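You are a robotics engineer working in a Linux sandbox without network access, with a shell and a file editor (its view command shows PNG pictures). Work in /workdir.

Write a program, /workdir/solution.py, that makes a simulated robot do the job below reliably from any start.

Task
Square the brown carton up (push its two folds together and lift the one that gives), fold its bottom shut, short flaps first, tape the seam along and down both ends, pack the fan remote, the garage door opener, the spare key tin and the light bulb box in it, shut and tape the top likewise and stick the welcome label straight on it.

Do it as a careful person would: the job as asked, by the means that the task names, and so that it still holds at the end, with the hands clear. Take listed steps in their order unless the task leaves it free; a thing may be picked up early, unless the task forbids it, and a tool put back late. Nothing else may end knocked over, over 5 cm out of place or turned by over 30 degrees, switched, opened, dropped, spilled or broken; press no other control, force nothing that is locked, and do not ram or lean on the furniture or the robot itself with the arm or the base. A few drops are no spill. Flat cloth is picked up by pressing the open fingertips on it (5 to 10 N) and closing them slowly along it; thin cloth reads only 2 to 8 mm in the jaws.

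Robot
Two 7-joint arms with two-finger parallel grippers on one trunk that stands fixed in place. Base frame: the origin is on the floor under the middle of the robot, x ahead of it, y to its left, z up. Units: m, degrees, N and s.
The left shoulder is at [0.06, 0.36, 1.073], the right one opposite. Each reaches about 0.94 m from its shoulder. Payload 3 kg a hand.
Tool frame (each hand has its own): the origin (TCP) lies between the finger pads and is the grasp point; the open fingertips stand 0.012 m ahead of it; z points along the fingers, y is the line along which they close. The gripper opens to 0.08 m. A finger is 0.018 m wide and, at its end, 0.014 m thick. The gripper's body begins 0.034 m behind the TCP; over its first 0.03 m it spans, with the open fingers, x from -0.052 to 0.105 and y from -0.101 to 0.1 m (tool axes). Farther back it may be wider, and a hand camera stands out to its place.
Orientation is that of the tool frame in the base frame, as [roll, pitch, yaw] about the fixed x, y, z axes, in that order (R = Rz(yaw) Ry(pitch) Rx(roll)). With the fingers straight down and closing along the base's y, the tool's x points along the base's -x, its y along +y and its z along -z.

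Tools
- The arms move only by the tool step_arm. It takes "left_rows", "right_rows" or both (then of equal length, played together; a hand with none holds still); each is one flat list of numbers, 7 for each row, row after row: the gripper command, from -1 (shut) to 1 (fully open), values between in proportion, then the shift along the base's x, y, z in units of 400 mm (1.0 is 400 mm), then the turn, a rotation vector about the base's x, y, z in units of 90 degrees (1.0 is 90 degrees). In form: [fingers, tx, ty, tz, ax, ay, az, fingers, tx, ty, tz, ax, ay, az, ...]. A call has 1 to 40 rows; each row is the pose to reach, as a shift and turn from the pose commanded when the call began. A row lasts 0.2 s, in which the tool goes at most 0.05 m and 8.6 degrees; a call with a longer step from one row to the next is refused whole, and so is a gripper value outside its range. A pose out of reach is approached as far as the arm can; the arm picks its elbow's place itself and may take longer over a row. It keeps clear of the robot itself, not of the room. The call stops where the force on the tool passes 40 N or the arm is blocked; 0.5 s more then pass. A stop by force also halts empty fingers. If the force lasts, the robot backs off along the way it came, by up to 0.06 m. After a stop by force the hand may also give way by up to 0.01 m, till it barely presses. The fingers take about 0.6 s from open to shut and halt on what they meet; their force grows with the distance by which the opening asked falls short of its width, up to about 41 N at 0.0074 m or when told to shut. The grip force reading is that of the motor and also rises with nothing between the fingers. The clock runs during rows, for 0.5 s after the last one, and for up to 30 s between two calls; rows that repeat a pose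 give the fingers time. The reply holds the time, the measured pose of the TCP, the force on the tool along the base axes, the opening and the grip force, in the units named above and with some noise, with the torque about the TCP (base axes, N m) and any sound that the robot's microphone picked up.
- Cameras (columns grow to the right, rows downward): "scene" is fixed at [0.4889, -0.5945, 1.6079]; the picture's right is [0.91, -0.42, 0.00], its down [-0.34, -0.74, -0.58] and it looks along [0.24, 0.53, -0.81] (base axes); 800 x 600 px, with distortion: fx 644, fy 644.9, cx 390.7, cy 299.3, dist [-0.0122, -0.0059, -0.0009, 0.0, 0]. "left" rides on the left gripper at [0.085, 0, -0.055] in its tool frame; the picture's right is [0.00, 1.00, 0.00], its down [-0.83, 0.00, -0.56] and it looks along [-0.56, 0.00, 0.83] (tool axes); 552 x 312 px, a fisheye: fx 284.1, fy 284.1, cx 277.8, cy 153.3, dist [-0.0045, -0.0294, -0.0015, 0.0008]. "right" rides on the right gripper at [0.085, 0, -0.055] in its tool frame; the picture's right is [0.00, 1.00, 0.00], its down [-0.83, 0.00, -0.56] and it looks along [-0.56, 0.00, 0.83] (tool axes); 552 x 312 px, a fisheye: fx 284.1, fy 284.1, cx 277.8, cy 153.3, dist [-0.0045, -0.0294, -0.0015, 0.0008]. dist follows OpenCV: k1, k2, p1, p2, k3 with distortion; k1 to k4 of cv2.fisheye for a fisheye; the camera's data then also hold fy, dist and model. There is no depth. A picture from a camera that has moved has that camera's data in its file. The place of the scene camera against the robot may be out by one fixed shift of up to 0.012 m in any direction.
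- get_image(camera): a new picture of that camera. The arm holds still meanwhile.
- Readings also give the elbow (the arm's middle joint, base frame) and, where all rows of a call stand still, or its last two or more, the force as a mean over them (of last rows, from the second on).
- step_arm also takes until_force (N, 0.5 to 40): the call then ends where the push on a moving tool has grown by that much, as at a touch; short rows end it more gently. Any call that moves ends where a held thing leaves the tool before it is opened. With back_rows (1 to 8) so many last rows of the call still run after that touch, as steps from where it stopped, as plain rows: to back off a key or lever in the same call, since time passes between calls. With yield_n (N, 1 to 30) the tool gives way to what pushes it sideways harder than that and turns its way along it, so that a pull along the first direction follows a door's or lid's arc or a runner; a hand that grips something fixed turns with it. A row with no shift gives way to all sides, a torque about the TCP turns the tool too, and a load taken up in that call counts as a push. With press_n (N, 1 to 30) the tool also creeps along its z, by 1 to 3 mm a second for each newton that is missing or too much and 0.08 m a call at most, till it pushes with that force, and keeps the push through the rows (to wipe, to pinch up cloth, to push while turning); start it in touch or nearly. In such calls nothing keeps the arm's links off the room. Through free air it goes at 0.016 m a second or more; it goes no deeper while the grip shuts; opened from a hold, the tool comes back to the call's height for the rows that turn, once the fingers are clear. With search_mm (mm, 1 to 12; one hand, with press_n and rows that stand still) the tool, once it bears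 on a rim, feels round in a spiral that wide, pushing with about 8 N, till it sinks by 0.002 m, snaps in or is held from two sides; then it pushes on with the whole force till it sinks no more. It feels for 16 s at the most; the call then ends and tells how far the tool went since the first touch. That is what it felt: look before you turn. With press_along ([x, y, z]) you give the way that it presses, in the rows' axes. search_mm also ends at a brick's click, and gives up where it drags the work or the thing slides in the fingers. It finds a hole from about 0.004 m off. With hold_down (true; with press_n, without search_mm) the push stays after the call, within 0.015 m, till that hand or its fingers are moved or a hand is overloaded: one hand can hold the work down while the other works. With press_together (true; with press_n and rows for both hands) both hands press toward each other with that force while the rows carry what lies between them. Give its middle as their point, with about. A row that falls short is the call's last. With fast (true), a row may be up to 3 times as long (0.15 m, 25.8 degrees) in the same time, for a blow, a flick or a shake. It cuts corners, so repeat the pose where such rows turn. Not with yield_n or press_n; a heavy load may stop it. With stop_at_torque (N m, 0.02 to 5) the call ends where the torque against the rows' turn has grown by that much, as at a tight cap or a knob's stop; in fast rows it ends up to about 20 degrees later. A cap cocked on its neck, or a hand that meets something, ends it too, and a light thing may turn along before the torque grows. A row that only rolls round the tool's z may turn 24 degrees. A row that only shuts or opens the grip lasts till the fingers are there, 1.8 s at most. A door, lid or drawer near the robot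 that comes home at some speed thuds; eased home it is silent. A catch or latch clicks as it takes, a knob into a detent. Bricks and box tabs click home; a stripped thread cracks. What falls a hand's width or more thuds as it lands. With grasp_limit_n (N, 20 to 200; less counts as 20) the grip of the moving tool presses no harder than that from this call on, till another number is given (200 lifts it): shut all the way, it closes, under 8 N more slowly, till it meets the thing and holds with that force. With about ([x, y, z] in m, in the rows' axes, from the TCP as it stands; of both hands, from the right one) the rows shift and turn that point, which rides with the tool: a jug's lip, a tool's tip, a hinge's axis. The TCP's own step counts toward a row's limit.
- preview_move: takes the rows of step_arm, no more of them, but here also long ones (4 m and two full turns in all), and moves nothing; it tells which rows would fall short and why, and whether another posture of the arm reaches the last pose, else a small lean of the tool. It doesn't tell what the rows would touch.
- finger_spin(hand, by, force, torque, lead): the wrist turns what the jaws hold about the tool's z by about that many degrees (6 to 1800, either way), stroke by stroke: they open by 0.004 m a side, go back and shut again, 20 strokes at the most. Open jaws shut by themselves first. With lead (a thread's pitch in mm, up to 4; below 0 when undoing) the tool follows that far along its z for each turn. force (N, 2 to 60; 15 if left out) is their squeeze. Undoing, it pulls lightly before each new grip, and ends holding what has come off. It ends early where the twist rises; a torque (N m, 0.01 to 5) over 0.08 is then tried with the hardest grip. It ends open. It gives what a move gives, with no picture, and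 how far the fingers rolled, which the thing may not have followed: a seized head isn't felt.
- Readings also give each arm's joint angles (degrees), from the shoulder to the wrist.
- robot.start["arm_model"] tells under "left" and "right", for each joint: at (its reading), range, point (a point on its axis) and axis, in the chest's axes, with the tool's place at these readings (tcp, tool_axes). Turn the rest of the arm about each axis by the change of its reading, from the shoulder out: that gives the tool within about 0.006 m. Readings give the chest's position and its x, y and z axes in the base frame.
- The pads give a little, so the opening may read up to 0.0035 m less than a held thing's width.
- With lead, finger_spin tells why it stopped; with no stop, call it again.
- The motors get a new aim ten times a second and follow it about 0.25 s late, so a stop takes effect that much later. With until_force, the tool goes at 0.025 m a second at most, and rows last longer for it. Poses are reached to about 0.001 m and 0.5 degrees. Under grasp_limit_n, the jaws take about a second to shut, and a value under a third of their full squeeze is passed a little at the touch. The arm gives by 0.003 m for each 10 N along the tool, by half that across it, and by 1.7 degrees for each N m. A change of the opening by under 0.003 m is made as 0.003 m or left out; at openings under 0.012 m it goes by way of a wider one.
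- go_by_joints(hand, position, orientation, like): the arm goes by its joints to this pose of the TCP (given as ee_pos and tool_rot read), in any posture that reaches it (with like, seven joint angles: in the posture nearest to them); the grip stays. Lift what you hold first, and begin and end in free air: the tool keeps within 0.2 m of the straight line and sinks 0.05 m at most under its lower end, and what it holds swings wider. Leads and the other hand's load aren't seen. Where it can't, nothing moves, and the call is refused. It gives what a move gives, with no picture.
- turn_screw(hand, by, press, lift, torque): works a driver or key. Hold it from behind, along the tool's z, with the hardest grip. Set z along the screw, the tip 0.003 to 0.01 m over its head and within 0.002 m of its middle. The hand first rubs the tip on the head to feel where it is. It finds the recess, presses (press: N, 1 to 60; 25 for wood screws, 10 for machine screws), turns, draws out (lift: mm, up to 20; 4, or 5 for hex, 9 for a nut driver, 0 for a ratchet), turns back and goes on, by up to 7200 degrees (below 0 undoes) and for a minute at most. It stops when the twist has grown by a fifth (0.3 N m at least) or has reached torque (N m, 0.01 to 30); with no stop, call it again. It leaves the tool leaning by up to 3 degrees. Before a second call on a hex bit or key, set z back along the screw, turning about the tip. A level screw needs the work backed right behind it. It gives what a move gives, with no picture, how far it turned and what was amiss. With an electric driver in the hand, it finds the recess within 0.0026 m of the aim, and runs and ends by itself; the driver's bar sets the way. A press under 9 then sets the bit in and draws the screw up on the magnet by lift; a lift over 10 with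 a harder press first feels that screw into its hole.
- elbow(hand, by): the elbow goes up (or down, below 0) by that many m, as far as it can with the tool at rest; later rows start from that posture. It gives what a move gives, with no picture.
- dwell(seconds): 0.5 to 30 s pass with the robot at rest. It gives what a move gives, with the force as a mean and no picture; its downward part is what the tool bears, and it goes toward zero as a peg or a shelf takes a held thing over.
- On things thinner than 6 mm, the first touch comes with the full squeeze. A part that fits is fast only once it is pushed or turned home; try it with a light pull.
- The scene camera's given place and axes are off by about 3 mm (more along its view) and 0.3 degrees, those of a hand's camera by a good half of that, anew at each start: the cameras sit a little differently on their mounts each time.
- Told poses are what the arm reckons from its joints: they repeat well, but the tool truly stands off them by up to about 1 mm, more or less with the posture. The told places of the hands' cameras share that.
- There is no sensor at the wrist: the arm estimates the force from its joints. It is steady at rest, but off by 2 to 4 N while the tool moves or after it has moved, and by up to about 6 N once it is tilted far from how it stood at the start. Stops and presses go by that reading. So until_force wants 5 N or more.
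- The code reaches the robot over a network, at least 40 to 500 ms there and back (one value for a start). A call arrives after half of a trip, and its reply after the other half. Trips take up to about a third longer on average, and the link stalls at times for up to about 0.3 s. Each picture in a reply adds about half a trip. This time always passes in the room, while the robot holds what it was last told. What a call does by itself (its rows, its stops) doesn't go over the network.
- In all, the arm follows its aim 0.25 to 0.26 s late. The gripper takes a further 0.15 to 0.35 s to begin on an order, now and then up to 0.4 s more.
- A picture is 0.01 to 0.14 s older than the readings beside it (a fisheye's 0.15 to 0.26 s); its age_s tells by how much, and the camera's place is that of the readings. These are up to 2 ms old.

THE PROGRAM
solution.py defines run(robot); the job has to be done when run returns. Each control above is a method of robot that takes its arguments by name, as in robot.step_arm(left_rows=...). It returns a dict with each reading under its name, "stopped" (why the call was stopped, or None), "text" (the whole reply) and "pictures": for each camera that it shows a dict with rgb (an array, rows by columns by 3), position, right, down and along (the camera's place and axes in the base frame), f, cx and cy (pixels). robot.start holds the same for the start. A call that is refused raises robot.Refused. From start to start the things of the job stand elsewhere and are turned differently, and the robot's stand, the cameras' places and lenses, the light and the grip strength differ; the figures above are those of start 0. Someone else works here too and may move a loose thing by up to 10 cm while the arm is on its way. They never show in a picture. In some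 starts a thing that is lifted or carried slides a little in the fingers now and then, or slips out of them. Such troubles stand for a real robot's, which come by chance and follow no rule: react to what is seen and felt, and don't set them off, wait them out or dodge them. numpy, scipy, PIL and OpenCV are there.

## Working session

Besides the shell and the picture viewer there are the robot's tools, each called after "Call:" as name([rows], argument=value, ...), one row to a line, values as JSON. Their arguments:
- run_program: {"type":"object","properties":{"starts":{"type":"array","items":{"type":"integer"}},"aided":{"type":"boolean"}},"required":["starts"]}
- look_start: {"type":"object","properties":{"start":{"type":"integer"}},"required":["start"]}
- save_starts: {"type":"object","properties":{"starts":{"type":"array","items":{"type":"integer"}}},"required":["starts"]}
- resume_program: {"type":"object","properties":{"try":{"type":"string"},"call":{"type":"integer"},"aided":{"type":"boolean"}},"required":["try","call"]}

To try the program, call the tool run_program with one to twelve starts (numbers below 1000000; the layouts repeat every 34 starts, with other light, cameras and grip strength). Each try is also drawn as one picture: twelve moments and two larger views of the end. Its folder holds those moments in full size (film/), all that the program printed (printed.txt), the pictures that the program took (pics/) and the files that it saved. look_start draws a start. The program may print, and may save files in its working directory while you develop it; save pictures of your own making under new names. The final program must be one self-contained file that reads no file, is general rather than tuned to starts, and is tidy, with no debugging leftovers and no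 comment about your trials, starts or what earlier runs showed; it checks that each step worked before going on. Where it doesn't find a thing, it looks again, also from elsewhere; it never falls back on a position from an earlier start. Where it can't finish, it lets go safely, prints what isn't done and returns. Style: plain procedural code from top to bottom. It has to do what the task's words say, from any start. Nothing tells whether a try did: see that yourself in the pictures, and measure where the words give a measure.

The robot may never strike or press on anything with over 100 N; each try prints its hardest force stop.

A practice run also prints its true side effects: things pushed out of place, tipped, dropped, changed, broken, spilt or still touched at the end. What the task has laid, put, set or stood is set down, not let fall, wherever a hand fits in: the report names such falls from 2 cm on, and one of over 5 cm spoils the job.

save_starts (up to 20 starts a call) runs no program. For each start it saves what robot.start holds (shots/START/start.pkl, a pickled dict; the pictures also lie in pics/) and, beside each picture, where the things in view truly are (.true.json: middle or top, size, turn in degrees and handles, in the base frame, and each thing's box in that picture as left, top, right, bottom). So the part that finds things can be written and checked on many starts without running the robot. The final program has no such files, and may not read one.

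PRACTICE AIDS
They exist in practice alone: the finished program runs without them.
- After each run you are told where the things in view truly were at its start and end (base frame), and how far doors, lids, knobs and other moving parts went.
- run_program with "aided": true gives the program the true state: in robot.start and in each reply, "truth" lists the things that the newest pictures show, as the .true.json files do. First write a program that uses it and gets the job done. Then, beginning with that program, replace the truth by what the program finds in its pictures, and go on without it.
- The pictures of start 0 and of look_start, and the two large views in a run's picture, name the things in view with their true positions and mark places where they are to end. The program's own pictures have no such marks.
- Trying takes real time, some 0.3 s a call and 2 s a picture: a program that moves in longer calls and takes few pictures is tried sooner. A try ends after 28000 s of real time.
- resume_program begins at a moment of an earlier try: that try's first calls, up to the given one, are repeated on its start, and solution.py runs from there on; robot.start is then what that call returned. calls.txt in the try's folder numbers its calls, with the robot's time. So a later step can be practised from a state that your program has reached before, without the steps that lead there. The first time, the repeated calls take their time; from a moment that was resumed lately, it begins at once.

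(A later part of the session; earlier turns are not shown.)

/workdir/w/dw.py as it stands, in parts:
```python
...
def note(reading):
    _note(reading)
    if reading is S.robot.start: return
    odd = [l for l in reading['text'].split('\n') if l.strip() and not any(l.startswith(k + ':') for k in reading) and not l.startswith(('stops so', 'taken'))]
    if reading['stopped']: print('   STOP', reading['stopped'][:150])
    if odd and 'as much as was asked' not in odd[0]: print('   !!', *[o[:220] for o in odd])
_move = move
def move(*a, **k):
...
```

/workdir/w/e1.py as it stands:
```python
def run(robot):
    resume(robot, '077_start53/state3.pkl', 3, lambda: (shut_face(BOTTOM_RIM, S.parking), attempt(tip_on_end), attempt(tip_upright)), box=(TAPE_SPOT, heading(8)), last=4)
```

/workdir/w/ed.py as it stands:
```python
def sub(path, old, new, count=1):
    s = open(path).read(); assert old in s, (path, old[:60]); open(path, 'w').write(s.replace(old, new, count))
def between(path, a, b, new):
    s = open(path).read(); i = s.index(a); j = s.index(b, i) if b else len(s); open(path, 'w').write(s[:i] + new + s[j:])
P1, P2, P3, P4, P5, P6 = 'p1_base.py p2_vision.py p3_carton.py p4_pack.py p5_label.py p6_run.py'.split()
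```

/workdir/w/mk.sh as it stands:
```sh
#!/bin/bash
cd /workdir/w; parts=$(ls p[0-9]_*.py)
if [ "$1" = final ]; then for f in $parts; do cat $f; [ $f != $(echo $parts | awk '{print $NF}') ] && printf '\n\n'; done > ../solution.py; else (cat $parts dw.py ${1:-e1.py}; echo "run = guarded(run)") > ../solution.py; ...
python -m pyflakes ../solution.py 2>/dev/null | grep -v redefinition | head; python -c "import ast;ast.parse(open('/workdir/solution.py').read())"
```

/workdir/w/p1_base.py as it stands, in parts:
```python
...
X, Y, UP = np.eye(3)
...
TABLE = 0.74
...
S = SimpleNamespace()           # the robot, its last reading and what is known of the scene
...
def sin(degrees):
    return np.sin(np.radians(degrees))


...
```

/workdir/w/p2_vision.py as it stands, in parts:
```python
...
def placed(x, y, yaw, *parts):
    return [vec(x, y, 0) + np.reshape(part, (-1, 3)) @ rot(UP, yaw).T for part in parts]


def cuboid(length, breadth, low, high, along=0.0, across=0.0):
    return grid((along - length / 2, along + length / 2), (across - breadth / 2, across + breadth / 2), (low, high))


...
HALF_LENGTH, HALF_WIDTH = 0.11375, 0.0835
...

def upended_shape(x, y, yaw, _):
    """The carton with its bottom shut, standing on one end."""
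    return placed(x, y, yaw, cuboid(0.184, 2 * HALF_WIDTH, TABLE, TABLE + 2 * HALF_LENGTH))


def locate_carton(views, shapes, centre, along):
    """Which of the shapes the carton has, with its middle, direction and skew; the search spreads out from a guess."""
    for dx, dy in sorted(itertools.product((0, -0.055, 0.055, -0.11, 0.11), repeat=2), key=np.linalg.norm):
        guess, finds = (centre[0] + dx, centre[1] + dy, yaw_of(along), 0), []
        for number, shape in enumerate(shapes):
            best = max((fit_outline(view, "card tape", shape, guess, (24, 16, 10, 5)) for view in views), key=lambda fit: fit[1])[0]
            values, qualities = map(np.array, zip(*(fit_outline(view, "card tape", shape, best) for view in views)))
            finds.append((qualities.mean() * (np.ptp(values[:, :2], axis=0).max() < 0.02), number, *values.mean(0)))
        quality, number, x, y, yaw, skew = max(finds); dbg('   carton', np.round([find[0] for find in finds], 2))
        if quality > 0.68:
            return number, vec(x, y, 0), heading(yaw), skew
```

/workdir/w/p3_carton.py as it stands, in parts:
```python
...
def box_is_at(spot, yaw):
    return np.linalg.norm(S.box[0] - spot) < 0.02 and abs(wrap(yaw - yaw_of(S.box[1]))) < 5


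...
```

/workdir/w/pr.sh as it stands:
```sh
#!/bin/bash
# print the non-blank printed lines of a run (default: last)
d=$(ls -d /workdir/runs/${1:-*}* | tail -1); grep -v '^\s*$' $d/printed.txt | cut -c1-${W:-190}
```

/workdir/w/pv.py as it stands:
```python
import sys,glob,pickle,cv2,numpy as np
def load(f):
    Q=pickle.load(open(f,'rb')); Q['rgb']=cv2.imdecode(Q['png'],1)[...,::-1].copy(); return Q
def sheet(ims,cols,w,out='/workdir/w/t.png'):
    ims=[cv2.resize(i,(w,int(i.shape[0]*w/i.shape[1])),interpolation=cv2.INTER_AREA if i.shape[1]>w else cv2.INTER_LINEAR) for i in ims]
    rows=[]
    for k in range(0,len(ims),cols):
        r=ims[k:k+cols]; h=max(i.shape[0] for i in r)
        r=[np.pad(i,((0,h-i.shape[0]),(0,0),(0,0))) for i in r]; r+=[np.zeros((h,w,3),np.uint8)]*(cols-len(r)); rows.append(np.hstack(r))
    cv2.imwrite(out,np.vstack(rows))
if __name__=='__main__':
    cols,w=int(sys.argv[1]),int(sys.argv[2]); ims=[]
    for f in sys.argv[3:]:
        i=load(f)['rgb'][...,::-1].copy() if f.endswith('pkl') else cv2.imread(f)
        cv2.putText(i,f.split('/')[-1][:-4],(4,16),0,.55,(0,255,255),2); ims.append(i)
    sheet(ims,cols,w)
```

Call:
resume_program(try="077_start53", call=123, aided=true)

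```text
start 53: the program ran to its end; ended at 456 s after 69 calls; force stops 0; side effects: none; picture: runs/079_start53/film.png
truly, at the start (base frame, m): brown carton middle [0.634, -0.133, 0.742], turned -83.0 degrees; fan remote middle [0.723, 0.176, 0.75], turned -26.0 degrees; brown carton inside top [0.59, -0.139, 0.823], turned -83.0 degrees; garage door opener middle [0.478, 0.138, 0.75], turned 42.0 degrees; spare key tin middle [0.593, 0.082, 0.752], turned 43.0 degrees; light bulb box middle [0.679, 0.067, 0.759], turned -82.0 degrees; welcome label middle [0.821, 0.051, 0.815], turned -100.0 degrees; brown carton back bottom flap middle [0.564, -0.304, 0.751], turned to 0.0 degrees (shut 90.0, open 0.0); brown carton back wall middle [0.654, -0.292, 0.751], turned to 178.0 degrees (shut 90.0, open 0.0); brown carton right bottom flap middle [0.571, -0.333, 0.745], turned to -0.0 degrees (shut 90.0, open 0.0); brown carton right wall middle [0.658, -0.322, 0.745], turned to 2.0 degrees (shut 90.0, open 0.0); brown carton front bottom flap middle [0.543, -0.145, 0.742], turned to 0.0 degrees (shut 90.0, open 0.0); brown carton left bottom flap middle [0.543, -0.115, 0.748], turned to 0.0 degrees (shut 90.0, open 0.0); brown carton back top flap middle [0.745, -0.28, 0.751], turned to 0.0 degrees (shut 90.0, open 0.0); brown carton left wall middle [0.63, -0.103, 0.748], turned to 2.0 degrees (shut 90.0, open 0.0); brown carton front top flap middle [0.724, -0.122, 0.742], turned to 0.0 degrees (shut 90.0, open 0.0)
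truly, at the end (base frame, m): brown carton middle [0.651, -0.477, 0.854], turned -82.0 degrees; fan remote middle [0.723, 0.176, 0.75], turned -26.0 degrees; garage door opener middle [0.478, 0.138, 0.75], turned 42.0 degrees; spare key tin middle [0.593, 0.082, 0.752], turned 43.0 degrees; light bulb box middle [0.679, 0.067, 0.759], turned -82.0 degrees; welcome label middle [0.821, 0.051, 0.815], turned -100.0 degrees; brown carton left top flap middle [0.553, -0.407, 0.965], turned to 0.0 degrees (shut 90.0, open 0.0); brown carton left wall middle [0.64, -0.395, 0.965], turned to 90.6 degrees (shut 90.0, open 0.0); brown carton front top flap middle [0.561, -0.489, 0.854], turned to 0.7 degrees (shut 90.0, open 0.0); brown carton back top flap middle [0.539, -0.328, 0.854], turned to 1.0 degrees (shut 90.0, open 0.0); brown carton back wall middle [0.629, -0.315, 0.854], turned to 89.4 degrees (shut 90.0, open 0.0)
truly, parts that move: brown carton back bottom flap turns from 90 (shut) to 0 (open) degrees: 0 at the start, 0 to 90.4 on the way, 90.3 at the end; brown carton back wall turns from 90 (shut) to 0 (open) degrees: 178 at the start, 89.3 to 178 on the way, 89.4 at the end; brown carton right bottom flap turns from 90 (shut) to 0 (open) degrees: -0 at the start, -0 to 91.1 on the way, 90.7 at the end; brown carton right wall turns from 90 (shut) to 0 (open) degrees: 2 at the start, 2 to 90.6 on the way, 90.6 at the end; brown carton front bottom flap turns from 90 (shut) to 0 (open) degrees: 0 at the start, 0 to 90.4 on the way, 90.2 at the end; brown carton left bottom flap turns from 90 (shut) to 0 (open) degrees: 0 at the start, 0 to 91.1 on the way, 90 at the end; brown carton back top flap turns from 90 (shut) to 0 (open) degrees: 0 at the start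, -0.1 to 5.2 on the way, 1 at the end; brown carton left wall turns from 90 (shut) to 0 (open) degrees: 2 at the start, 2 to 90.7 on the way, 90.6 at the end
4', 'see_carton:729', 'locate_carton:515', '<genexpr>:515', 'fit_outline:397', 'solve:471', '_raise_linalgerror_singular:163']
 t456 |l [0.461, -0.174, 1.192] F[-0.7, -0.5, 0.2] w0.08 |r [0.461, -0.627, 1.193] F[0.2, 0.2, 1.0] w0.08
  q [59, 9, -7, 95, 3, 59, -7] [-29, -14, -10, 116, 15, 80, -100]
```

```bash
cd /workdir/w; ./pr.sh | grep -vE 'locate|pic ' | cut -c1-170
```

```text
===== 3 shutting and taping the bottom t285 call 0
   carton [0.43 0.5  0.67 0.88 0.56]
BOX [ 0.5993 -0.2424] yaw 7.8 skew 2.8 err [-3.2 -0.7] 0.8 true skew 2.4  bbf=40.6 bw=92.4 fbf=40.5 lbf=90.7 lw=87.6 rbf=90.1
stage creased
shut t314 |l [0.538, -0.252, 0.938] F[-2.1, -0.9, 20.0] w0.0281
grip t321 |r [0.62, -0.817, 0.769] F[0.5, 1.4, 0.1] w0.0221
   GUN taken centre [-1.   0.5 11. ] handle [ -6.  -0. -16.] ff 24.4 M [-0.27, 0.45, -0.04]  bbf=90.3 btf=1 bw=89.3 fbf=90.3 ftf=1.6 lbf=90.5 ltf=0 lw=90.7 rbf=90.5
  q [60, 46, -2, 74, -39, 57, -84] [-32, 39, 6, 78, 55, 111, 53]
   GUN poised centre [-1.   0.5 12. ] handle [ -6.   1. -17.] ff 24.2 M [0.03, 0.23, -0.13]  bbf=90.3 btf=1 bw=89.3 fbf=90.3 ftf=1.6 lbf=90.5 ltf=0 lw=90.7 rbf=90.5
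  q [60, 46, -2, 74, -39, 57, -84] [-14, 44, 14, 74, 62, 89, 63]
feel -0.0011 t336 |l [0.538, -0.252, 0.938] F[-2.3, -0.2, 20.0] w0.0281 |r [0.754, -0.221, 1.05] F[5.9, -1.6, -4.7] w0.0221
run t338 |r [0.749, -0.222, 1.102] F[4.2, -1.0, -3.7] w0.0223
run t341 |r [0.723, -0.225, 1.128] F[2.2, -1.6, -5.2] w0.0221
feel 0.0015 t345 |l [0.538, -0.252, 0.938] F[-1.6, -0.7, 19.7] w0.0281 |r [0.723, -0.225, 1.12] F[2.9, -0.9, 3.9] w0.0218
run t347 |r [0.69, -0.229, 1.12] F[2.5, -0.8, 10.4] w0.0218
held t358 |l [0.56, -0.176, 0.938] F[-4.9, -1.7, 25.1] w0.0401
  q [39, 32, 8, 102, 45, 23, -76] [-18, 25, 14, 94, 64, 91, 61]
run t364 |r [0.462, -0.262, 1.117] F[1.8, 0.0, 3.4] w0.0229
  q [39, 32, 8, 102, 45, 23, -76] [-24, -14, 9, 143, 69, 95, 27]
run t375 |r [0.305, -0.283, 0.996] F[2.4, -1.0, -4.6] w0.0221
  q [39, 32, 8, 102, 45, 23, -76] [-28, -20, -4, 173, 65, 95, -48]
feel -0.0068 t379 |l [0.561, -0.176, 0.939] F[-2.6, -1.3, 24.4] w0.0401 |r [0.319, -0.281, 0.996] F[-4.4, 0.1, -4.9] w0.0229
run t383 |r [0.322, -0.281, 0.954] F[-2.4, -1.2, -3.2] w0.0233
  q [39, 32, 8, 102, 45, 23, -76] [-26, -7, -3, 169, 68, 91, -55]
run t386 |r [0.353, -0.276, 0.997] F[0.7, 1.0, -4.9] w0.0233
run t388 |r [0.372, -0.274, 1.014] F[0.8, -0.9, -4.8] w0.0233
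run t390 |r [0.385, -0.272, 1.024] F[-1.1, -0.7, -3.2] w0.0231
run t391 |r [0.397, -0.27, 1.033] F[-6.9, -2.3, -0.3] w0.0233
run t393 |r [0.411, -0.268, 1.041] F[-9.8, -1.2, 5.4] w0.0241
Letting go, as the tape isn't cut.
FAILED Failed("the tape isn't cut") ['tape:1114', 'tape_seam:1104', 'need:29']
 t393 |l [0.562, -0.176, 0.938] F[-1.1, -0.7, 24.0] w0.0401 |r [0.411, -0.268, 1.041] F[-9.8, -1.2, 5.4] w0.0241
  q [39, 32, 8, 102, 45, 23, -76] [-21, -14, 4, 154, 69, 91, 4]
   carton [0.45 0.52 0.54 0.56 0.9 ]
BOX [ 0.5977 -0.2402] yaw 6.5 skew -0.4 err [-1.9 -0.1] 0.5 true skew -0.6  bbf=90.3 bw=89.4 fbf=90.3 lbf=91.1 lw=90.6
stage shut
  q [50, 19, 5, 113, 0, 25, -4]
  q [-7, 37, 11, 77, 13, 78, -123]
TAPE [1. 1. 1.]
   carton [0.9]
BOX [ 0.5977 -0.24  ] yaw 6.6 skew -0.5 err [-1.9  0. ] 0.6 true skew -0.6  bbf=90.3 bw=89.4 fbf=90.3 lbf=91.1 lw=90.6 rbf=90.7
  q [43, 28, -12, 131, 142, 74, -63] [-30, 38, -2, 111, 69, 100, -53]
rolled t445 |l [0.653, -0.297, 0.897] F[-1.1, 9.8, -0.8] w0.0401 |r [0.673, -0.49, 0.898] F[1.6, -13.5, 1.0] w0.0401
  q [42, 66, 2, 55, 101, 42, 69] [-26, 57, -5, 70, 57, 111, 51]
 t456 |l [0.461, -0.174, 1.192] F[-0.7, -0.5, 0.2] w0.08 |r [0.461, -0.627, 1.193] F[0.2, 0.2, 1.0] w0.08
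  q [59, 9, -7, 95, 3, 59, -7] [-29, -14, -10, 116, 15, 80, -100]
```

```bash
cd /workdir/w; ls ../runs/079_start53 ../runs/079_start53/film | head -60 | tr '\n' ' '; grep -n -i -E 'snap|heard' ../runs/079_start53/calls.txt | head; tail -45 ../runs/079_start53/calls.txt | head -12 | cut -c1-200; cd ../runs/079_start53; python ../../w/pv.py 3 552 v0{08,09,10,11,12,13}*.pkl
```

```text
../runs/079_start53: calls.txt film film.png pics printed.txt solution.py state3.pkl v001_left.pkl v002_right.pkl v003_right.pkl v004_right.pkl v005_right.pkl v006_left.pkl v007_right.pkl v008_left.pkl v009_right.pkl v010_left.pkl v011_right.pkl v012_left.pkl v013_right.pkl  ../runs/079_start53/film: 00_285s.png 01_301s.png 02_319s.png 03_319s.png 04_338s.png 05_358s.png 06_379s.png 07_400s.png 08_421s.png 09_421s.png 10_444s.png 11_456s.png 148 345.3 s step_arm
149 347.0 s step_arm
150 348.2 s step_arm
151 350.4 s step_arm
152 355.4 s step_arm
153 357.9 s step_arm
154 364.4 s step_arm
155 373.1 s step_arm
156 375.2 s step_arm
157 379.2 s step_arm
158 382.9 s step_arm
159 386.0 s step_arm
```

View /workdir/w/t.png

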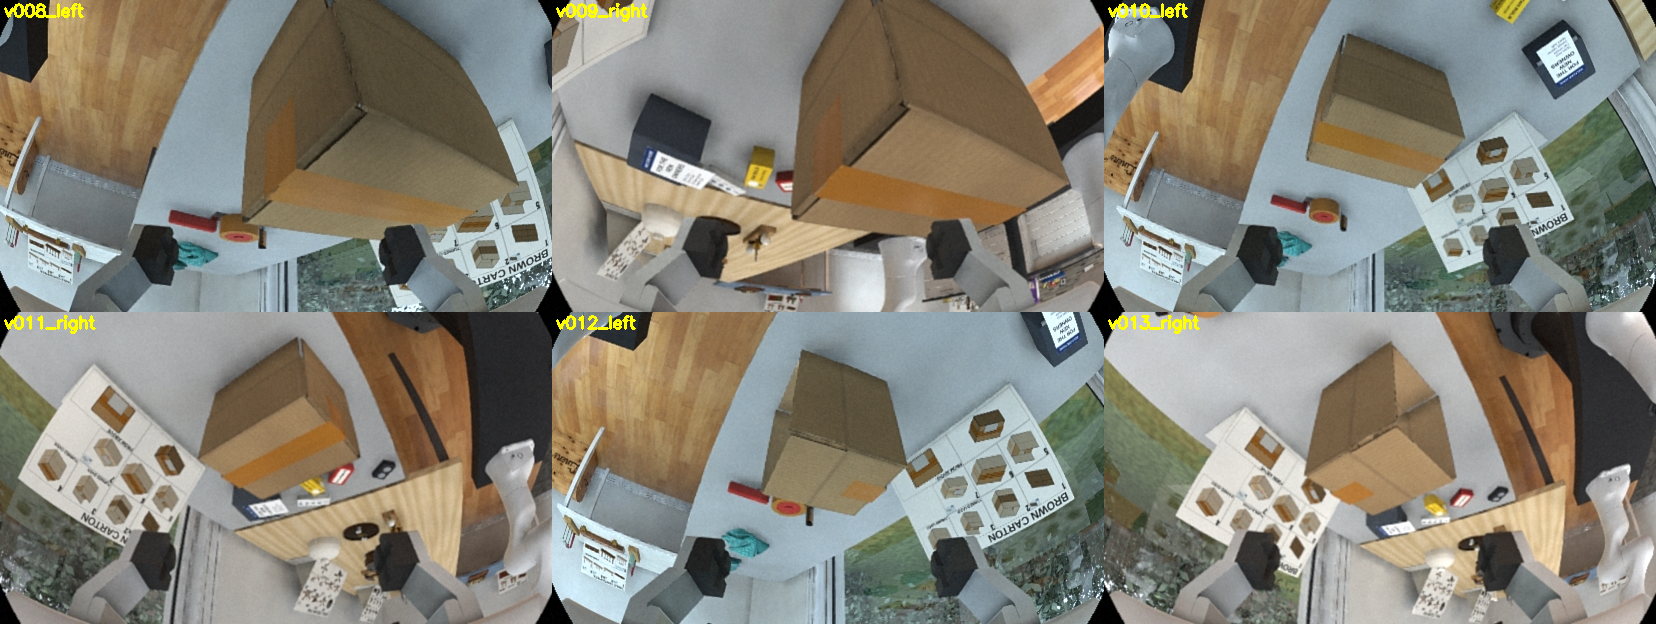

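```bash
cd /workdir/w; python - <<'E'
from ed import *
between(P2,'def upended_shape','def locate_carton','''def upended_shape(x, y, yaw, skew):
    """The carton with its bottom shut, standing on one end."""
    box = cuboid(0.184, 2 * HALF_WIDTH, TABLE, TABLE + 2 * HALF_LENGTH)
    return placed(x, y, yaw, box + box[..., 1:2] * UP * sin(skew))


''')
sub('dw.py',"    if reading['stopped']:","    for l in reading['text'].split('\\n'):\n        if l.startswith('heard'): print('   HEARD t%.0f' % reading['clock'], l[:100])\n    if reading['stopped']:")
sub(P3,'np.linalg.norm(S.box[0] - spot) < 0.02 and','np.linalg.norm(S.box[0] - spot) < 0.015 and')
E
echo > e1.py; ./mk.sh
```

```text
(no output)
```

Call:
run_program(starts=[102,104,109,121], aided=true)

```text
start 102: the program ran to its end; ended at 51 s after 27 calls; force stops 0; side effects: none; picture: runs/080_start102/film.png
truly, at the start (base frame, m): brown carton middle [0.694, -0.146, 0.742], turned -96.0 degrees; fan remote middle [0.654, 0.111, 0.75], turned 140.0 degrees; brown carton inside top [0.65, -0.141, 0.823], turned -96.0 degrees; garage door opener middle [0.556, 0.174, 0.75], turned 100.0 degrees; spare key tin middle [0.659, 0.225, 0.752], turned 6.0 degrees; light bulb box middle [0.753, 0.131, 0.759], turned 95.0 degrees; welcome label middle [0.86, 0.104, 0.815], turned -77.0 degrees; brown carton back bottom flap middle [0.586, -0.295, 0.751], turned to 0.0 degrees (shut 90.0, open 0.0); brown carton front bottom flap middle [0.603, -0.136, 0.742], turned to 0.0 degrees (shut 90.0, open 0.0); brown carton left bottom flap middle [0.61, -0.107, 0.748], turned to 0.0 degrees (shut 90.0, open 0.0); brown carton back wall middle [0.676, -0.305, 0.751], turned to 178.0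 degrees (shut 90.0, open 0.0); brown carton left wall middle [0.697, -0.116, 0.748], turned to 2.0 degrees (shut 90.0, open 0.0); brown carton back top flap middle [0.767, -0.315, 0.751], turned to 0.0 degrees (shut 90.0, open 0.0); brown carton front top flap middle [0.785, -0.156, 0.742], turned to 0.0 degrees (shut 90.0, open 0.0); brown carton left top flap middle [0.784, -0.126, 0.748], turned to 0.0 degrees (shut 90.0, open 0.0); globe bulb middle [0.63, 0.488, 0.772], turned -90.0 degrees
truly, at the end (base frame, m): brown carton middle [0.694, -0.146, 0.742], turned -96.0 degrees; fan remote middle [0.654, 0.111, 0.75], turned 140.0 degrees; brown carton inside top [0.65, -0.141, 0.823], turned -96.0 degrees; garage door opener middle [0.556, 0.174, 0.75], turned 100.0 degrees; spare key tin middle [0.659, 0.225, 0.752], turned 6.0 degrees; light bulb box middle [0.753, 0.131, 0.759], turned 95.0 degrees; welcome label middle [0.86, 0.104, 0.815], turned -77.0 degrees; brown carton left bottom flap middle [0.61, -0.107, 0.748], turned to 0.0 degrees (shut 90.0, open 0.0); label feeder middle [0.885, 0.11, 0.777], turned -77.0 degrees; brown carton left wall middle [0.697, -0.116, 0.748], turned to 2.0 degrees (shut 90.0, open 0.0); brown carton front bottom flap middle [0.603, -0.136, 0.742], turned to 0.0 degrees (shut 90.0, open 0.0); brown carton left top flap middle [0.784, -0.126, 0.748], turned to 0.0 degrees (shut 90.0, open 0.0); brown carton front top flap middle [0.785, -0.156, 0.742], turned to 0.0 degrees (shut 90.0, open 0.0); globe bulb middle [0.63, 0.488, 0.772], turned -90.0 degrees
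truly, parts that move: brown carton back bottom flap turns from 90 (shut) to 0 (open) degrees: 0 at the start, 0 to 0 on the way, 0 at the end; brown carton front bottom flap turns from 90 (shut) to 0 (open) degrees: 0 at the start, 0 to 0 on the way, 0 at the end; brown carton left bottom flap turns from 90 (shut) to 0 (open) degrees: 0 at the start, 0 to 0 on the way, 0 at the end; brown carton back wall turns from 90 (shut) to 0 (open) degrees: 178 at the start, 178 to 178 on the way, 178 at the end; brown carton left wall turns from 90 (shut) to 0 (open) degrees: 2 at the start, 2 to 2 on the way, 2 at the end; brown carton back top flap turns from 90 (shut) to 0 (open) degrees: 0 at the start, 0 to 0 on the way, 0 at the end; brown carton front top flap turns from 90 (shut) to 0 (open) degrees: 0 at the start, 0 to 0 on the way, 0 at the end; brown carton left top flap turns from 90 (shut) to 0 (open) degrees: 0 at the start, 0 to 0 on the way, 0 at the end
one: finding the things, putting the tape gun aside, squaring the carton up, shutting and taping the bottom, packing the spare key tin, packing the garage door opener, packing the fan remote, packing the light bulb box, shutting and taping the top, sticking the label on, putting the tape gun back.

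start 104: the program ran to its end; ended at 636 s after 310 calls; force stops 0; side effects: none; picture: runs/080_start104/film.png
truly, at the start (base frame, m): brown carton middle [0.665, -0.216, 0.742], turned -78.0 degrees; fan remote middle [0.522, -0.069, 0.75], turned -178.0 degrees; brown carton inside top [0.621, -0.225, 0.823], turned -78.0 degrees; garage door opener middle [0.482, 0.134, 0.75], turned -131.0 degrees; spare key tin middle [0.53, 0.03, 0.752], turned 79.0 degrees; light bulb box middle [0.679, 0.117, 0.759], turned 123.0 degrees; welcome label middle [0.673, -0.016, 0.815], turned -89.0 degrees; globe bulb middle [0.53, 0.388, 0.772], turned -90.0 degrees; label feeder middle [0.699, -0.016, 0.777], turned -89.0 degrees; brown carton front bottom flap middle [0.575, -0.235, 0.742], turned to 0.0 degrees (shut 90.0, open 0.0); brown carton left bottom flap middle [0.573, -0.204, 0.748], turned to 0.0 degrees (shut 90.0, open 0.0); brown carton back bottom flap middle [0.607, -0.391, 0.751], turned to 0.0 degrees (shut 90.0, open 0.0); finial nut middle [0.53, 0.432, 0.774], turned -90.0 degrees; center post middle [0.53, 0.475, 0.791], turned -90.0 degrees; brown carton left wall middle [0.659, -0.187, 0.748], turned to 2.0 degrees (shut 90.0, open 0.0); brown carton back wall middle [0.697, -0.373, 0.751], turned to 178.0 degrees (shut 90.0, open 0.0)
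truly, at the end (base frame, m): brown carton middle [0.632, -0.316, 0.871], turned 8.0 degrees; fan remote middle [0.522, -0.069, 0.75], turned -178.0 degrees; brown carton inside top [0.62, -0.235, 0.916], turned 8.0 degrees; garage door opener middle [0.482, 0.134, 0.75], turned -131.0 degrees; spare key tin middle [0.53, 0.03, 0.752], turned 79.0 degrees; light bulb box middle [0.679, 0.117, 0.759], turned 123.0 degrees; welcome label middle [0.67, -0.012, 0.815], turned -92.0 degrees; red tape gun middle [0.699, -0.533, 0.789], turned -163.0 degrees; globe bulb middle [0.53, 0.388, 0.772], turned -90.0 degrees; finial nut middle [0.53, 0.432, 0.774], turned -90.0 degrees; center post middle [0.53, 0.475, 0.791], turned -90.0 degrees; brown carton front bottom flap middle [0.627, -0.284, 0.946], turned to 53.4 degrees (shut 90.0, open 0.0); small parts holder middle [0.53, 0.475, 0.75], turned -90.0 degrees; trim ring middle [0.53, 0.518, 0.764], turned -90.0 degrees
truly, parts that move: brown carton front bottom flap turns from 90 (shut) to 0 (open) degrees: 0 at the start, -0.1 to 90.3 on the way, 53.4 at the end; brown carton left bottom flap turns from 90 (shut) to 0 (open) degrees: 0 at the start, 0 to 151 on the way, 90.4 at the end; brown carton back bottom flap turns from 90 (shut) to 0 (open) degrees: 0 at the start, 0 to 90.4 on the way, 53.4 at the end; brown carton left wall turns from 90 (shut) to 0 (open) degrees: 2 at the start, 2 to 134.9 on the way, 89.8 at the end; brown carton back wall turns from 90 (shut) to 0 (open) degrees: 178 at the start, 45.1 to 178 on the way, 90.2 at the end; brown carton left top flap turns from 90 (shut) to 0 (open) degrees: 0 at the start, 0 to 0 on the way, 0 at the end; brown carton front top flap turns from 90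 (shut) to 0 (open) degrees: 0 at the start, -1.9 to 0.7 on the way, 0.1 at the end; brown carton right bottom flap turns from 90 (shut) to 0 (open) degrees: -0 at the start, -0 to 151.1 on the way, 90.5 at the end
 18, 93, -12]
Stopped: the carton's flaps can't be shut and taped. Not done: shutting and taping the bottom, packing the spare key tin, packing the garage door opener, packing the fan remote, packing the light bulb box, shutting and taping the top, sticking the label on, putting the tape gun back.

start 109: the program ran to its end; ended at 642 s after 309 calls; force stops 0; side effects: none; picture: runs/080_start109/film.png
truly, at the start (base frame, m): brown carton middle [0.623, -0.146, 0.742], turned -88.0 degrees; fan remote middle [0.596, 0.063, 0.75], turned 22.0 degrees; brown carton inside top [0.579, -0.147, 0.823], turned -88.0 degrees; garage door opener middle [0.548, 0.169, 0.75], turned -150.0 degrees; spare key tin middle [0.73, 0.066, 0.752], turned -86.0 degrees; light bulb box middle [0.654, 0.186, 0.759], turned 45.0 degrees; welcome label middle [0.809, 0.13, 0.815], turned -90.0 degrees; brown carton back bottom flap middle [0.537, -0.308, 0.751], turned to 0.0 degrees (shut 90.0, open 0.0); brown carton right bottom flap middle [0.541, -0.338, 0.745], turned to -0.0 degrees (shut 90.0, open 0.0); brown carton front bottom flap middle [0.532, -0.149, 0.742], turned to 0.0 degrees (shut 90.0, open 0.0); brown carton left bottom flap middle [0.535, -0.118, 0.748], turned to 0.0 degrees (shut 90.0, open 0.0); brown carton back wall middle [0.628, -0.306, 0.751], turned to 178.0 degrees (shut 90.0, open 0.0); brown carton right wall middle [0.629, -0.336, 0.745], turned to 2.0 degrees (shut 90.0, open 0.0); brown carton left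 wall middle [0.622, -0.116, 0.748], turned to 2.0 degrees (shut 90.0, open 0.0); globe bulb middle [0.58, 0.488, 0.772], turned -90.0 degrees; label feeder middle [0.835, 0.13, 0.777], turned -90.0 degrees
truly, at the end (base frame, m): brown carton middle [0.627, -0.313, 0.871], turned 8.0 degrees; fan remote middle [0.596, 0.063, 0.75], turned 22.0 degrees; brown carton inside top [0.616, -0.232, 0.916], turned 8.0 degrees; garage door opener middle [0.548, 0.169, 0.75], turned -150.0 degrees; spare key tin middle [0.73, 0.066, 0.752], turned -86.0 degrees; light bulb box middle [0.654, 0.186, 0.759], turned 45.0 degrees; welcome label middle [0.809, 0.13, 0.815], turned -90.0 degrees; red tape gun middle [0.638, -0.533, 0.789], turned -168.0 degrees; brown carton front bottom flap middle [0.622, -0.28, 0.946], turned to 53.4 degrees (shut 90.0, open 0.0); globe bulb middle [0.58, 0.488, 0.772], turned -90.0 degrees
truly, parts that move: brown carton back bottom flap turns from 90 (shut) to 0 (open) degrees: 0 at the start, 0 to 90.5 on the way, 53.5 at the end; brown carton right bottom flap turns from 90 (shut) to 0 (open) degrees: -0 at the start, -0 to 151.1 on the way, 90.6 at the end; brown carton front bottom flap turns from 90 (shut) to 0 (open) degrees: 0 at the start, -0.1 to 90.4 on the way, 53.4 at the end; brown carton left bottom flap turns from 90 (shut) to 0 (open) degrees: 0 at the start, 0 to 150.8 on the way, 90.4 at the end; brown carton back wall turns from 90 (shut) to 0 (open) degrees: 178 at the start, 45 to 178 on the way, 89.8 at the end; brown carton right wall turns from 90 (shut) to 0 (open) degrees: 2 at the start, 2 to 135 on the way, 90.2 at the end; brown carton left wall turns from 90 (shut) to 0 (open) degrees: 2 at the start,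 2 to 135 on the way, 90.2 at the end; brown carton back top flap turns from 90 (shut) to 0 (open) degrees: 0 at the start, 0 to 1.3 on the way, 1.3 at the end
 18, 93, -12]
Stopped: the carton's flaps can't be shut and taped. Not done: shutting and taping the bottom, packing the spare key tin, packing the garage door opener, packing the fan remote, packing the light bulb box, shutting and taping the top, sticking the label on, putting the tape gun back.

start 121: the program ran to its end; ended at 655 s after 309 calls; force stops 0; side effects: none; picture: runs/080_start121/film.png
truly, at the start (base frame, m): brown carton middle [0.634, -0.134, 0.742], turned -83.0 degrees; fan remote middle [0.723, 0.176, 0.75], turned -26.0 degrees; brown carton inside top [0.59, -0.139, 0.823], turned -83.0 degrees; garage door opener middle [0.478, 0.137, 0.75], turned 42.0 degrees; spare key tin middle [0.593, 0.082, 0.752], turned 43.0 degrees; light bulb box middle [0.679, 0.067, 0.759], turned -82.0 degrees; welcome label middle [0.821, 0.051, 0.815], turned -100.0 degrees; brown carton back bottom flap middle [0.564, -0.304, 0.751], turned to 0.0 degrees (shut 90.0, open 0.0); brown carton front bottom flap middle [0.543, -0.145, 0.742], turned to 0.0 degrees (shut 90.0, open 0.0); brown carton left bottom flap middle [0.543, -0.115, 0.748], turned to 0.0 degrees (shut 90.0, open 0.0); brown carton right bottom flap middle [0.571, -0.333, 0.745], turned to -0.0 degrees (shut 90.0, open 0.0); brown carton back wall middle [0.654, -0.292, 0.751], turned to 178.0 degrees (shut 90.0, open 0.0); brown carton left wall middle [0.63, -0.104, 0.748], turned to 2.0 degrees (shut 90.0, open 0.0); brown carton right wall middle [0.658, -0.322, 0.745], turned to 2.0 degrees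 (shut 90.0, open 0.0); globe bulb middle [0.53, 0.438, 0.772], turned -90.0 degrees; brown carton left top flap middle [0.717, -0.092, 0.748], turned to 0.0 degrees (shut 90.0, open 0.0)
truly, at the end (base frame, m): brown carton middle [0.629, -0.312, 0.871], turned 7.0 degrees; fan remote middle [0.723, 0.176, 0.75], turned -26.0 degrees; brown carton inside top [0.619, -0.231, 0.916], turned 7.0 degrees; garage door opener middle [0.478, 0.137, 0.75], turned 42.0 degrees; spare key tin middle [0.593, 0.082, 0.752], turned 43.0 degrees; light bulb box middle [0.679, 0.067, 0.759], turned -82.0 degrees; welcome label middle [0.821, 0.051, 0.815], turned -100.0 degrees; red tape gun middle [0.627, -0.528, 0.789], turned -162.0 degrees; globe bulb middle [0.53, 0.438, 0.772], turned -90.0 degrees; finial nut middle [0.53, 0.482, 0.774], turned -90.0 degrees; brown carton front bottom flap middle [0.625, -0.28, 0.946], turned to 53.4 degrees (shut 90.0, open 0.0); center post middle [0.53, 0.525, 0.791], turned -90.0 degrees
truly, parts that move: brown carton back bottom flap turns from 90 (shut) to 0 (open) degrees: 0 at the start, -0.1 to 90.3 on the way, 53.4 at the end; brown carton front bottom flap turns from 90 (shut) to 0 (open) degrees: 0 at the start, 0 to 90.3 on the way, 53.4 at the end; brown carton left bottom flap turns from 90 (shut) to 0 (open) degrees: 0 at the start, 0 to 151.3 on the way, 90.6 at the end; brown carton right bottom flap turns from 90 (shut) to 0 (open) degrees: -0 at the start, -0 to 151.3 on the way, 90.6 at the end; brown carton back wall turns from 90 (shut) to 0 (open) degrees: 178 at the start, 45 to 178 on the way, 89.5 at the end; brown carton left wall turns from 90 (shut) to 0 (open) degrees: 2 at the start, 2 to 135 on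 the way, 90.5 at the end; brown carton right wall turns from 90 (shut) to 0 (open) degrees: 2 at the start, 2 to 135 on the way, 90.5 at the end; brown carton left top flap turns from 90 (shut) to 0 (open) degrees: 0 at the start, 0 to 0 on the way, 0 at the end
, 12, 92, -8]
Stopped: the carton's flaps can't be shut and taped. Not done: shutting and taping the bottom, packing the spare key tin, packing the garage door opener, packing the fan remote, packing the light bulb box, shutting and taping the top, sticking the label on, putting the tape gun back.
```

```bash
cd /workdir/w; ./pr.sh 080_start102 | grep -vE 'pic ' | cut -c1-200 | head -40; echo; ./pr.sh 080_start121 | grep -vE 'locate|pic |^  q|^push' | sed -n '8,60p' | cut -c1-220
```

```text
===== 0 finding the things t0 call 0
   locate fan remote sure 0.99 [0.6541 0.1095] 140.1 err [ 0.1 -1.5] 0.1 z0.750 tilt 0
   locate flat carton sure 0.24 [ 0.7487 -0.1751] 174.6 err [63.  50.5] -89.4
   locate garage door opener sure 0.93 [0.5561 0.1717] -79.9 err [ 0.1 -2.3] 0.1 z0.750 tilt 0
   locate light bulb box sure 0.94 [0.7536 0.1291] -84.7 err [ 0.6 -1.9] 0.3 z0.759 tilt 0
   locate spare key tin sure 0.93 [0.6586 0.2229] -174.3 err [-0.4 -2.1] -0.3 z0.752 tilt 0
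   locate tape gun sure 0.04 [0.6792 0.2295] -179.6 
   locate welcome label sure 0.71 [0.8594 0.102 ] 12.9 err [-0.6 -2. ] -0.1
   locate flat carton sure 0.94 [ 0.6843 -0.2259] -96.0 err [-1.3 -0.3] 0.0
   locate tape gun sure 1.00 [ 0.7418 -0.4942] 2.6 err [-1.2  2.8] 0.6
   locate welcome label sure 1.11 [0.8595 0.1023] 12.9 err [-0.5 -1.7] -0.1
   locate spare key tin sure 0.99 [0.6588 0.2232] -174.4 err [-0.2 -1.8] -0.4 z0.752 tilt 0
   locate garage door opener sure 0.94 [0.5562 0.1721] -80.1 err [ 0.2 -1.9] -0.1 z0.750 tilt 0
   locate fan remote sure 1.02 [0.654  0.1098] 139.8 err [ 0.  -1.2] -0.2 z0.750 tilt 0
   locate light bulb box sure 0.96 [0.7536 0.1287] -84.9 err [ 0.6 -2.3] 0.1 z0.759 tilt 0
   locate welcome label sure 0.95 [0.8586 0.103 ] 12.6 err [-1.4 -1. ] -0.4
   locate spare key tin sure 1.00 [0.6573 0.2231] -174.2 err [-1.7 -1.9] -0.2 z0.752 tilt 0
   locate garage door opener sure 0.86 [0.5548 0.172 ] -80.0 err [-1.2 -2. ] 0.0 z0.750 tilt 0
   locate fan remote sure 0.99 [0.6528 0.1101] 139.9 err [-1.2 -0.9] -0.1 z0.750 tilt 0
   locate light bulb box sure 1.05 [0.7527 0.1291] -84.1 err [-0.3 -1.9] 0.9 z0.759 tilt 0
   locate welcome label sure 1.12 [0.8595 0.104 ] 13.1 err [-0.5 -0. ] 0.1
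   locate spare key tin sure 0.83 [0.659  0.2254] -174.5 err [-0.   0.4] -0.5 z0.752 tilt 0
   locate garage door opener sure 0.81 [0.5562 0.1741] -80.1 err [0.2 0.1] -0.1 z0.750 tilt 0
   locate fan remote sure 1.05 [0.6541 0.1115] 140.0 err [0.1 0.5] -0.0 z0.750 tilt 0
   locate light bulb box sure 0.97 [0.754  0.1313] -86.2 err [1.  0.3] -1.2 z0.759 tilt 0
   locate welcome label sure 1.12 [0.8576 0.1033] 13.1 err [-2.4 -0.7] 0.1
   locate spare key tin sure 0.89 [0.6594 0.223 ] -174.4 err [ 0.4 -2. ] -0.4 z0.752 tilt 0
   locate garage door opener sure 0.84 [0.5579 0.1724] -80.1 err [ 1.9 -1.6] -0.1 z0.750 tilt 0
   locate fan remote sure 1.10 [0.6551 0.1106] 140.0 err [ 1.1 -0.4] 0.0 z0.750 tilt 0
   locate light bulb box sure 0.99 [0.7525 0.1303] -85.5 err [-0.5 -0.7] -0.5 z0.759 tilt 0
   locate welcome label sure 1.05 [0.8555 0.1043] 13.1 err [-4.5  0.3] 0.1
   locate spare key tin sure 0.93 [0.657  0.2242] -174.4 err [-2.  -0.8] -0.4 z0.752 tilt 0
   locate garage door opener sure 0.96 [0.5553 0.1732] -79.8 err [-0.7 -0.8] 0.2 z0.750 tilt 0
   locate fan remote sure 0.98 [0.6525 0.1112] 139.9 err [-1.5  0.2] -0.1 z0.750 tilt 0
   locate light bulb box sure 0.94 [0.7511 0.1309] -84.8 err [-1.9 -0.1] 0.2 z0.759 tilt 0
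   SHORT t44 |l [0.42, 0.3, 1.12] F[-2.1, 0.1, 2.2] w0.0799 |r [0.618, 0.129, 1.028] F[-0.6, 1.9, 0.2] w0.0799
  q [25, -36, -13, 144, -8, 71, 16] [39, 60, 1, 29, 6, 103, 28]
   SHORT t47 |l [0.42, 0.3, 1.12] F[-1.8, 0.1, 1.7] w0.0799 |r [0.618, 0.129, 1.026] F[-0.5, 1.3, 0.8] w0.0799
  q [25, -36, -13, 144, -8, 71, 16] [39, 60, 0, 30, 6, 102, 28]
FAILED Failed('a move of the right hand ended early (out of reach)') ['survey:1413', 'calibrate:690', 'reach:558', 'swing:190', 'go:170', 'move:1469', 'move:163', 'need:29']

===== 1 putting the tape gun aside t52 call 23
grip t62 |r [0.65, -0.558, 0.769] F[-1.2, 0.4, 2.4] w0.0218
   GUN taken centre [ 1.  -0.5 11. ] handle [ -3.   0. -15.] ff 23.2 M [0.0, -0.17, -0.12]  bbf=0 btf=0 bw=178 rbf=-0 rtf=-0 rw=2
   GUN put centre [ 3.  -0.5 11. ] handle [ -2.  -0. -15.] ff 23.3 M [0.02, 0.33, -0.08] 
set t72 |r [0.62, -0.817, 0.769] F[-0.3, -0.1, 2.4] w0.0601
===== 2 squaring the carton up t76 call 37
gave True t122 |l [0.6, -0.177, 0.754] F[0.1, 6.1, 0.4] w0.0402 |r [0.605, -0.494, 0.862] F[1.0, -5.2, 3.4] w0.08
100 t129 |l [0.601, -0.122, 0.753] F[-0.6, 11.3, -1.1] w0.0402 |r [0.602, -0.342, 0.917] F[1.5, -16.4, 5.3] w0.08
133 t138 |l [0.596, 0.049, 1.039] F[-0.6, -1.1, 0.8] w0.0402 |r [0.6, -0.26, 0.88] F[-0.5, -1.6, 4.8] w0.08
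===== 3 shutting and taping the bottom t152 call 66
   carton [0.83]
BOX [ 0.6017 -0.3167] yaw -89.1 skew -1.9 err [-80.7  -1.7] -0.1 true skew -1.8  bbf=0 btf=0 bw=88.2 lbf=0 lw=91.8 rbf=-0 rtf=-0 rw=91.8
rolled t171 |l [0.643, -0.192, 0.888] F[-0.4, 13.7, 4.8] w0.0402 |r [0.645, -0.446, 0.888] F[-0.1, -9.7, 3.1] w0.0398
   carton [0.88 0.76 0.54 0.51 0.47]
BOX [ 0.6004 -0.3188] yaw -88.7 skew 0.5 err [0.9 2.5] 0.3 true skew 0.5  bbf=0 fbf=0.1 lbf=0 ltf=0 lw=89.5 rbf=-0 rtf=-0 rw=89.5
stage open
short t202 |l [0.607, -0.235, 0.907] F[-0.9, -4.9, 7.6] w0.0
short t213 |r [0.613, -0.402, 0.906] F[-0.2, 3.2, 8.9] w0.0
   carton [0.75 0.87 0.65 0.55 0.63]
BOX [ 0.6    -0.3187] yaw -89.3 skew 1.1 err [0.5 1.3] -0.3 true skew 1.0  bbf=0 bw=91 fbf=0.1 lbf=90.8 ltf=0 lw=89 rbf=90.8 rtf=-0 rw=89
stage short flaps in
pinch t231 |r [0.519, -0.32, 0.988] F[-0.9, -1.3, 3.2] w0.0031
   carton [0.71 0.89 0.73 0.57 0.55]
BOX [ 0.6212 -0.2386] yaw 9.1 skew 2.1 err [-0.4  2.4] 0.1 true skew 2.4  bbf=0 bw=92.4 fbf=0.1 lbf=90.7 lw=87.6 rbf=90.7
stage short flaps in
pinch t253 |l [0.512, -0.173, 0.993] F[-0.9, -0.7, 0.0] w0.0031
pinch t270 |l [0.538, -0.335, 0.992] F[-0.5, 1.0, 0.4] w0.0031
   carton [0.45 0.51 0.68 0.9  0.59]
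BOX [ 0.6212 -0.2366] yaw 9.0 skew 2.5 err [0.6 2.4] 0.0 true skew 2.4  bbf=40.7 bw=92.4 fbf=40.7 lbf=90.6 lw=87.6 rbf=90.6
stage creased
shut t319 |l [0.561, -0.248, 0.938] F[0.4, 1.1, 19.5] w0.0281
grip t326 |r [0.621, -0.819, 0.77] F[1.2, 1.4, 4.1] w0.0218
   GUN taken centre [ 3.  -1.5 11. ] handle [ -2.  -1. -16.] ff 22.5 M [-0.11, 0.31, 0.21]  bbf=90.3 bw=89.3 fbf=90.3 lbf=90.4 ltf=0 lw=90.7 rbf=90.5 rw=90.7
   GUN poised centre [ 2.  -0.5 12. ] handle [ -3.  -0. -15.] ff 23.0 M [-0.01, 0.07, 0.28]  bbf=90.3 bw=89.2 fbf=90.3 lbf=90.5 ltf=0 lw=90.8 rbf=90.5 rw=90.8
   SHORT t336 |l [0.561, -0.248, 0.938] F[-0.2, 0.5, 21.1] w0.0281 |r [0.798, -0.368, 1.07] F[1.3, 0.9, -4.8] w0.0218
Letting go, as a move of the right hand ended early (out of reach).
FAILED Failed('a move of the right hand ended early (out of reach)') ['tape:1115', 'tape_seam:1084', 'go:170', 'move:1469', 'move:163', 'need:29']
 t336 |l [0.561, -0.248, 0.938] F[-0.2, 0.5, 21.1] w0.0281 |r [0.798, -0.368, 1.07] F[1.3, 0.9, -4.8] w0.0218
   SHORT t338 |l [0.561, -0.248, 0.938] F[-1.1, 0.1, 20.4] w0.0281 |r [0.796, -0.368, 1.105] F[1.5, 2.3, -9.5] w0.0218
   SHORT t343 |l [0.561, -0.245, 1.127] F[0.5, -0.6, 1.0] w0.0484 |r [0.794, -0.368, 1.128] F[-0.7, 0.2, -3.8] w0.0218
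   SHORT t353 |l [0.561, -0.245, 1.127] F[0.0, -1.0, 0.2] w0.0484 |r [0.727, -0.538, 0.992] F[0.6, 0.8, -5.4] w0.0218
   SHORT t356 |l [0.561, -0.245, 1.127] F[-0.6, -0.2, 1.1] w0.0484 |r [0.725, -0.536, 1.061] F[1.0, 1.8, 0.1] w0.0421
   carton [0.44 0.49 0.54 0.61 0.82]
BOX [ 0.6193 -0.2292] yaw 7.3 skew -0.3 err [1. 2.] 0.3 true skew -0.5  bbf=53.4 bw=89.5 fbf=53.4 lbf=90.6 lw=90.5 rbf=90.6
stage shut
TAPE [0. 0. 0.]
Letting go, as the tape gun can't be found.
FAILED Failed("the tape gun can't be found") ['tape:1112', 'see:717', 'search:680']
 t415 |l [0.42, 0.3, 1.119] F[1.3, -0.5, 0.8] w0.08 |r [0.57, -0.666, 1.108] F[-0.7, 0.4, 0.8] w0.08
   carton [0.43 0.5  0.53 0.59 0.8 ]
BOX [ 0.6204 -0.2297] yaw 7.2 skew -0.2 err [2.  1.5] 0.2 true skew -0.5  bbf=53.4 bw=89.5 fbf=53.4 lbf=90.6 lw=90.5 rbf=90.6
stage shut
TAPE [0. 0. 0.]
```

```bash
cd /workdir/w; for s in 121 104; do ./pr.sh 080_start$s | grep -vE 'locate|pic |^push' | grep -A16 -m1 '^shut' | cut -c1-160; done
```

```text
shut t319 |l [0.561, -0.248, 0.938] F[0.4, 1.1, 19.5] w0.0281
grip t326 |r [0.621, -0.819, 0.77] F[1.2, 1.4, 4.1] w0.0218
   GUN taken centre [ 3.  -1.5 11. ] handle [ -2.  -1. -16.] ff 22.5 M [-0.11, 0.31, 0.21]  bbf=90.3 bw=89.3 fbf=90.3 lbf=90.4 ltf=0 lw=90.7 rbf=90.5 rw=90.7
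  q [58, 48, -2, 70, -38, 57, -86] [-31, 45, 6, 68, 56, 113, 56]
   GUN poised centre [ 2.  -0.5 12. ] handle [ -3.  -0. -15.] ff 23.0 M [-0.01, 0.07, 0.28]  bbf=90.3 bw=89.2 fbf=90.3 lbf=90.5 ltf=0 lw=90.8 rbf=90.5 rw=90.8
   SHORT t336 |l [0.561, -0.248, 0.938] F[-0.2, 0.5, 21.1] w0.0281 |r [0.798, -0.368, 1.07] F[1.3, 0.9, -4.8] w0.0218
  q [58, 48, -2, 70, -38, 57, -86] [-20, 72, 13, 24, 58, 111, 78]
Letting go, as a move of the right hand ended early (out of reach).
FAILED Failed('a move of the right hand ended early (out of reach)') ['tape:1115', 'tape_seam:1084', 'go:170', 'move:1469', 'move:163', 'need:29']
 t336 |l [0.561, -0.248, 0.938] F[-0.2, 0.5, 21.1] w0.0281 |r [0.798, -0.368, 1.07] F[1.3, 0.9, -4.8] w0.0218
  q [58, 48, -2, 70, -38, 57, -86] [-20, 72, 13, 24, 58, 111, 78]
   SHORT t338 |l [0.561, -0.248, 0.938] F[-1.1, 0.1, 20.4] w0.0281 |r [0.796, -0.368, 1.105] F[1.5, 2.3, -9.5] w0.0218
  q [58, 48, -2, 70, -38, 57, -86] [-22, 67, 18, 27, 55, 110, 80]
   SHORT t343 |l [0.561, -0.245, 1.127] F[0.5, -0.6, 1.0] w0.0484 |r [0.794, -0.368, 1.128] F[-0.7, 0.2, -3.8] w0.0218
  q [58, 42, 0, 55, -35, 76, -98] [-22, 67, 21, 25, 53, 111, 83]
   SHORT t353 |l [0.561, -0.245, 1.127] F[0.0, -1.0, 0.2] w0.0484 |r [0.727, -0.538, 0.992] F[0.6, 0.8, -5.4] w0.0218
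  q [58, 42, 0, 55, -35, 76, -98] [-39, 77, 32, 26, 34, 118, 69]
shut t307 |l [0.563, -0.251, 0.938] F[-3.0, -1.1, 19.8] w0.0284
grip t314 |r [0.621, -0.815, 0.767] F[-1.2, 1.2, -0.5] w0.022
   GUN taken centre [2.  0.5 8. ] handle [ -2.   0. -17.] ff 28.4 M [-0.03, 0.22, -0.09]  bbf=90.3 bw=89.9 fbf=90.3 ftf=0 lbf=90.3 ltf=0 lw=90.1 rbf=90.3
  q [58, 49, -2, 70, -40, 57, -86] [-33, 46, 10, 67, 53, 112, 57]
   GUN poised centre [ 3.  -0.5 10. ] handle [ -2.  -0. -17.] ff 28.9 M [-0.15, 0.07, -0.34]  bbf=90.3 bw=89.9 fbf=90.3 ftf=-0 lbf=90.3 ltf=0 lw=90.1 rbf=90.3
   SHORT t324 |l [0.563, -0.251, 0.938] F[-2.8, -0.5, 21.2] w0.0284 |r [0.796, -0.374, 1.07] F[-4.0, 2.7, -2.9] w0.022
  q [58, 49, -2, 70, -40, 57, -86] [-22, 71, 16, 25, 56, 111, 78]
Letting go, as a move of the right hand ended early (out of reach).
FAILED Failed('a move of the right hand ended early (out of reach)') ['tape:1115', 'tape_seam:1084', 'go:170', 'move:1469', 'move:163', 'need:29']
 t324 |l [0.563, -0.251, 0.938] F[-2.8, -0.5, 21.2] w0.0284 |r [0.796, -0.374, 1.07] F[-4.0, 2.7, -2.9] w0.022
  q [58, 49, -2, 70, -40, 57, -86] [-22, 71, 16, 25, 56, 111, 78]
   SHORT t326 |l [0.563, -0.251, 0.938] F[-2.6, -0.6, 21.0] w0.0284 |r [0.793, -0.374, 1.103] F[-2.5, 2.9, -3.1] w0.022
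  q [57, 49, -2, 70, -40, 57, -86] [-24, 71, 27, 23, 46, 111, 82]
   SHORT t331 |l [0.563, -0.25, 1.127] F[-1.8, -0.4, 0.9] w0.0484 |r [0.792, -0.375, 1.126] F[-2.1, 0.7, -2.6] w0.022
  q [57, 43, 1, 54, -35, 76, -100] [-26, 70, 35, 23, 41, 110, 85]
   SHORT t340 |l [0.563, -0.25, 1.127] F[-3.2, 0.7, 0.6] w0.0484 |r [0.728, -0.536, 0.994] F[-3.0, 2.3, -3.5] w0.022
  q [57, 43, 1, 54, -35, 76, -100] [-43, 78, 45, 30, 23, 116, 71]
```

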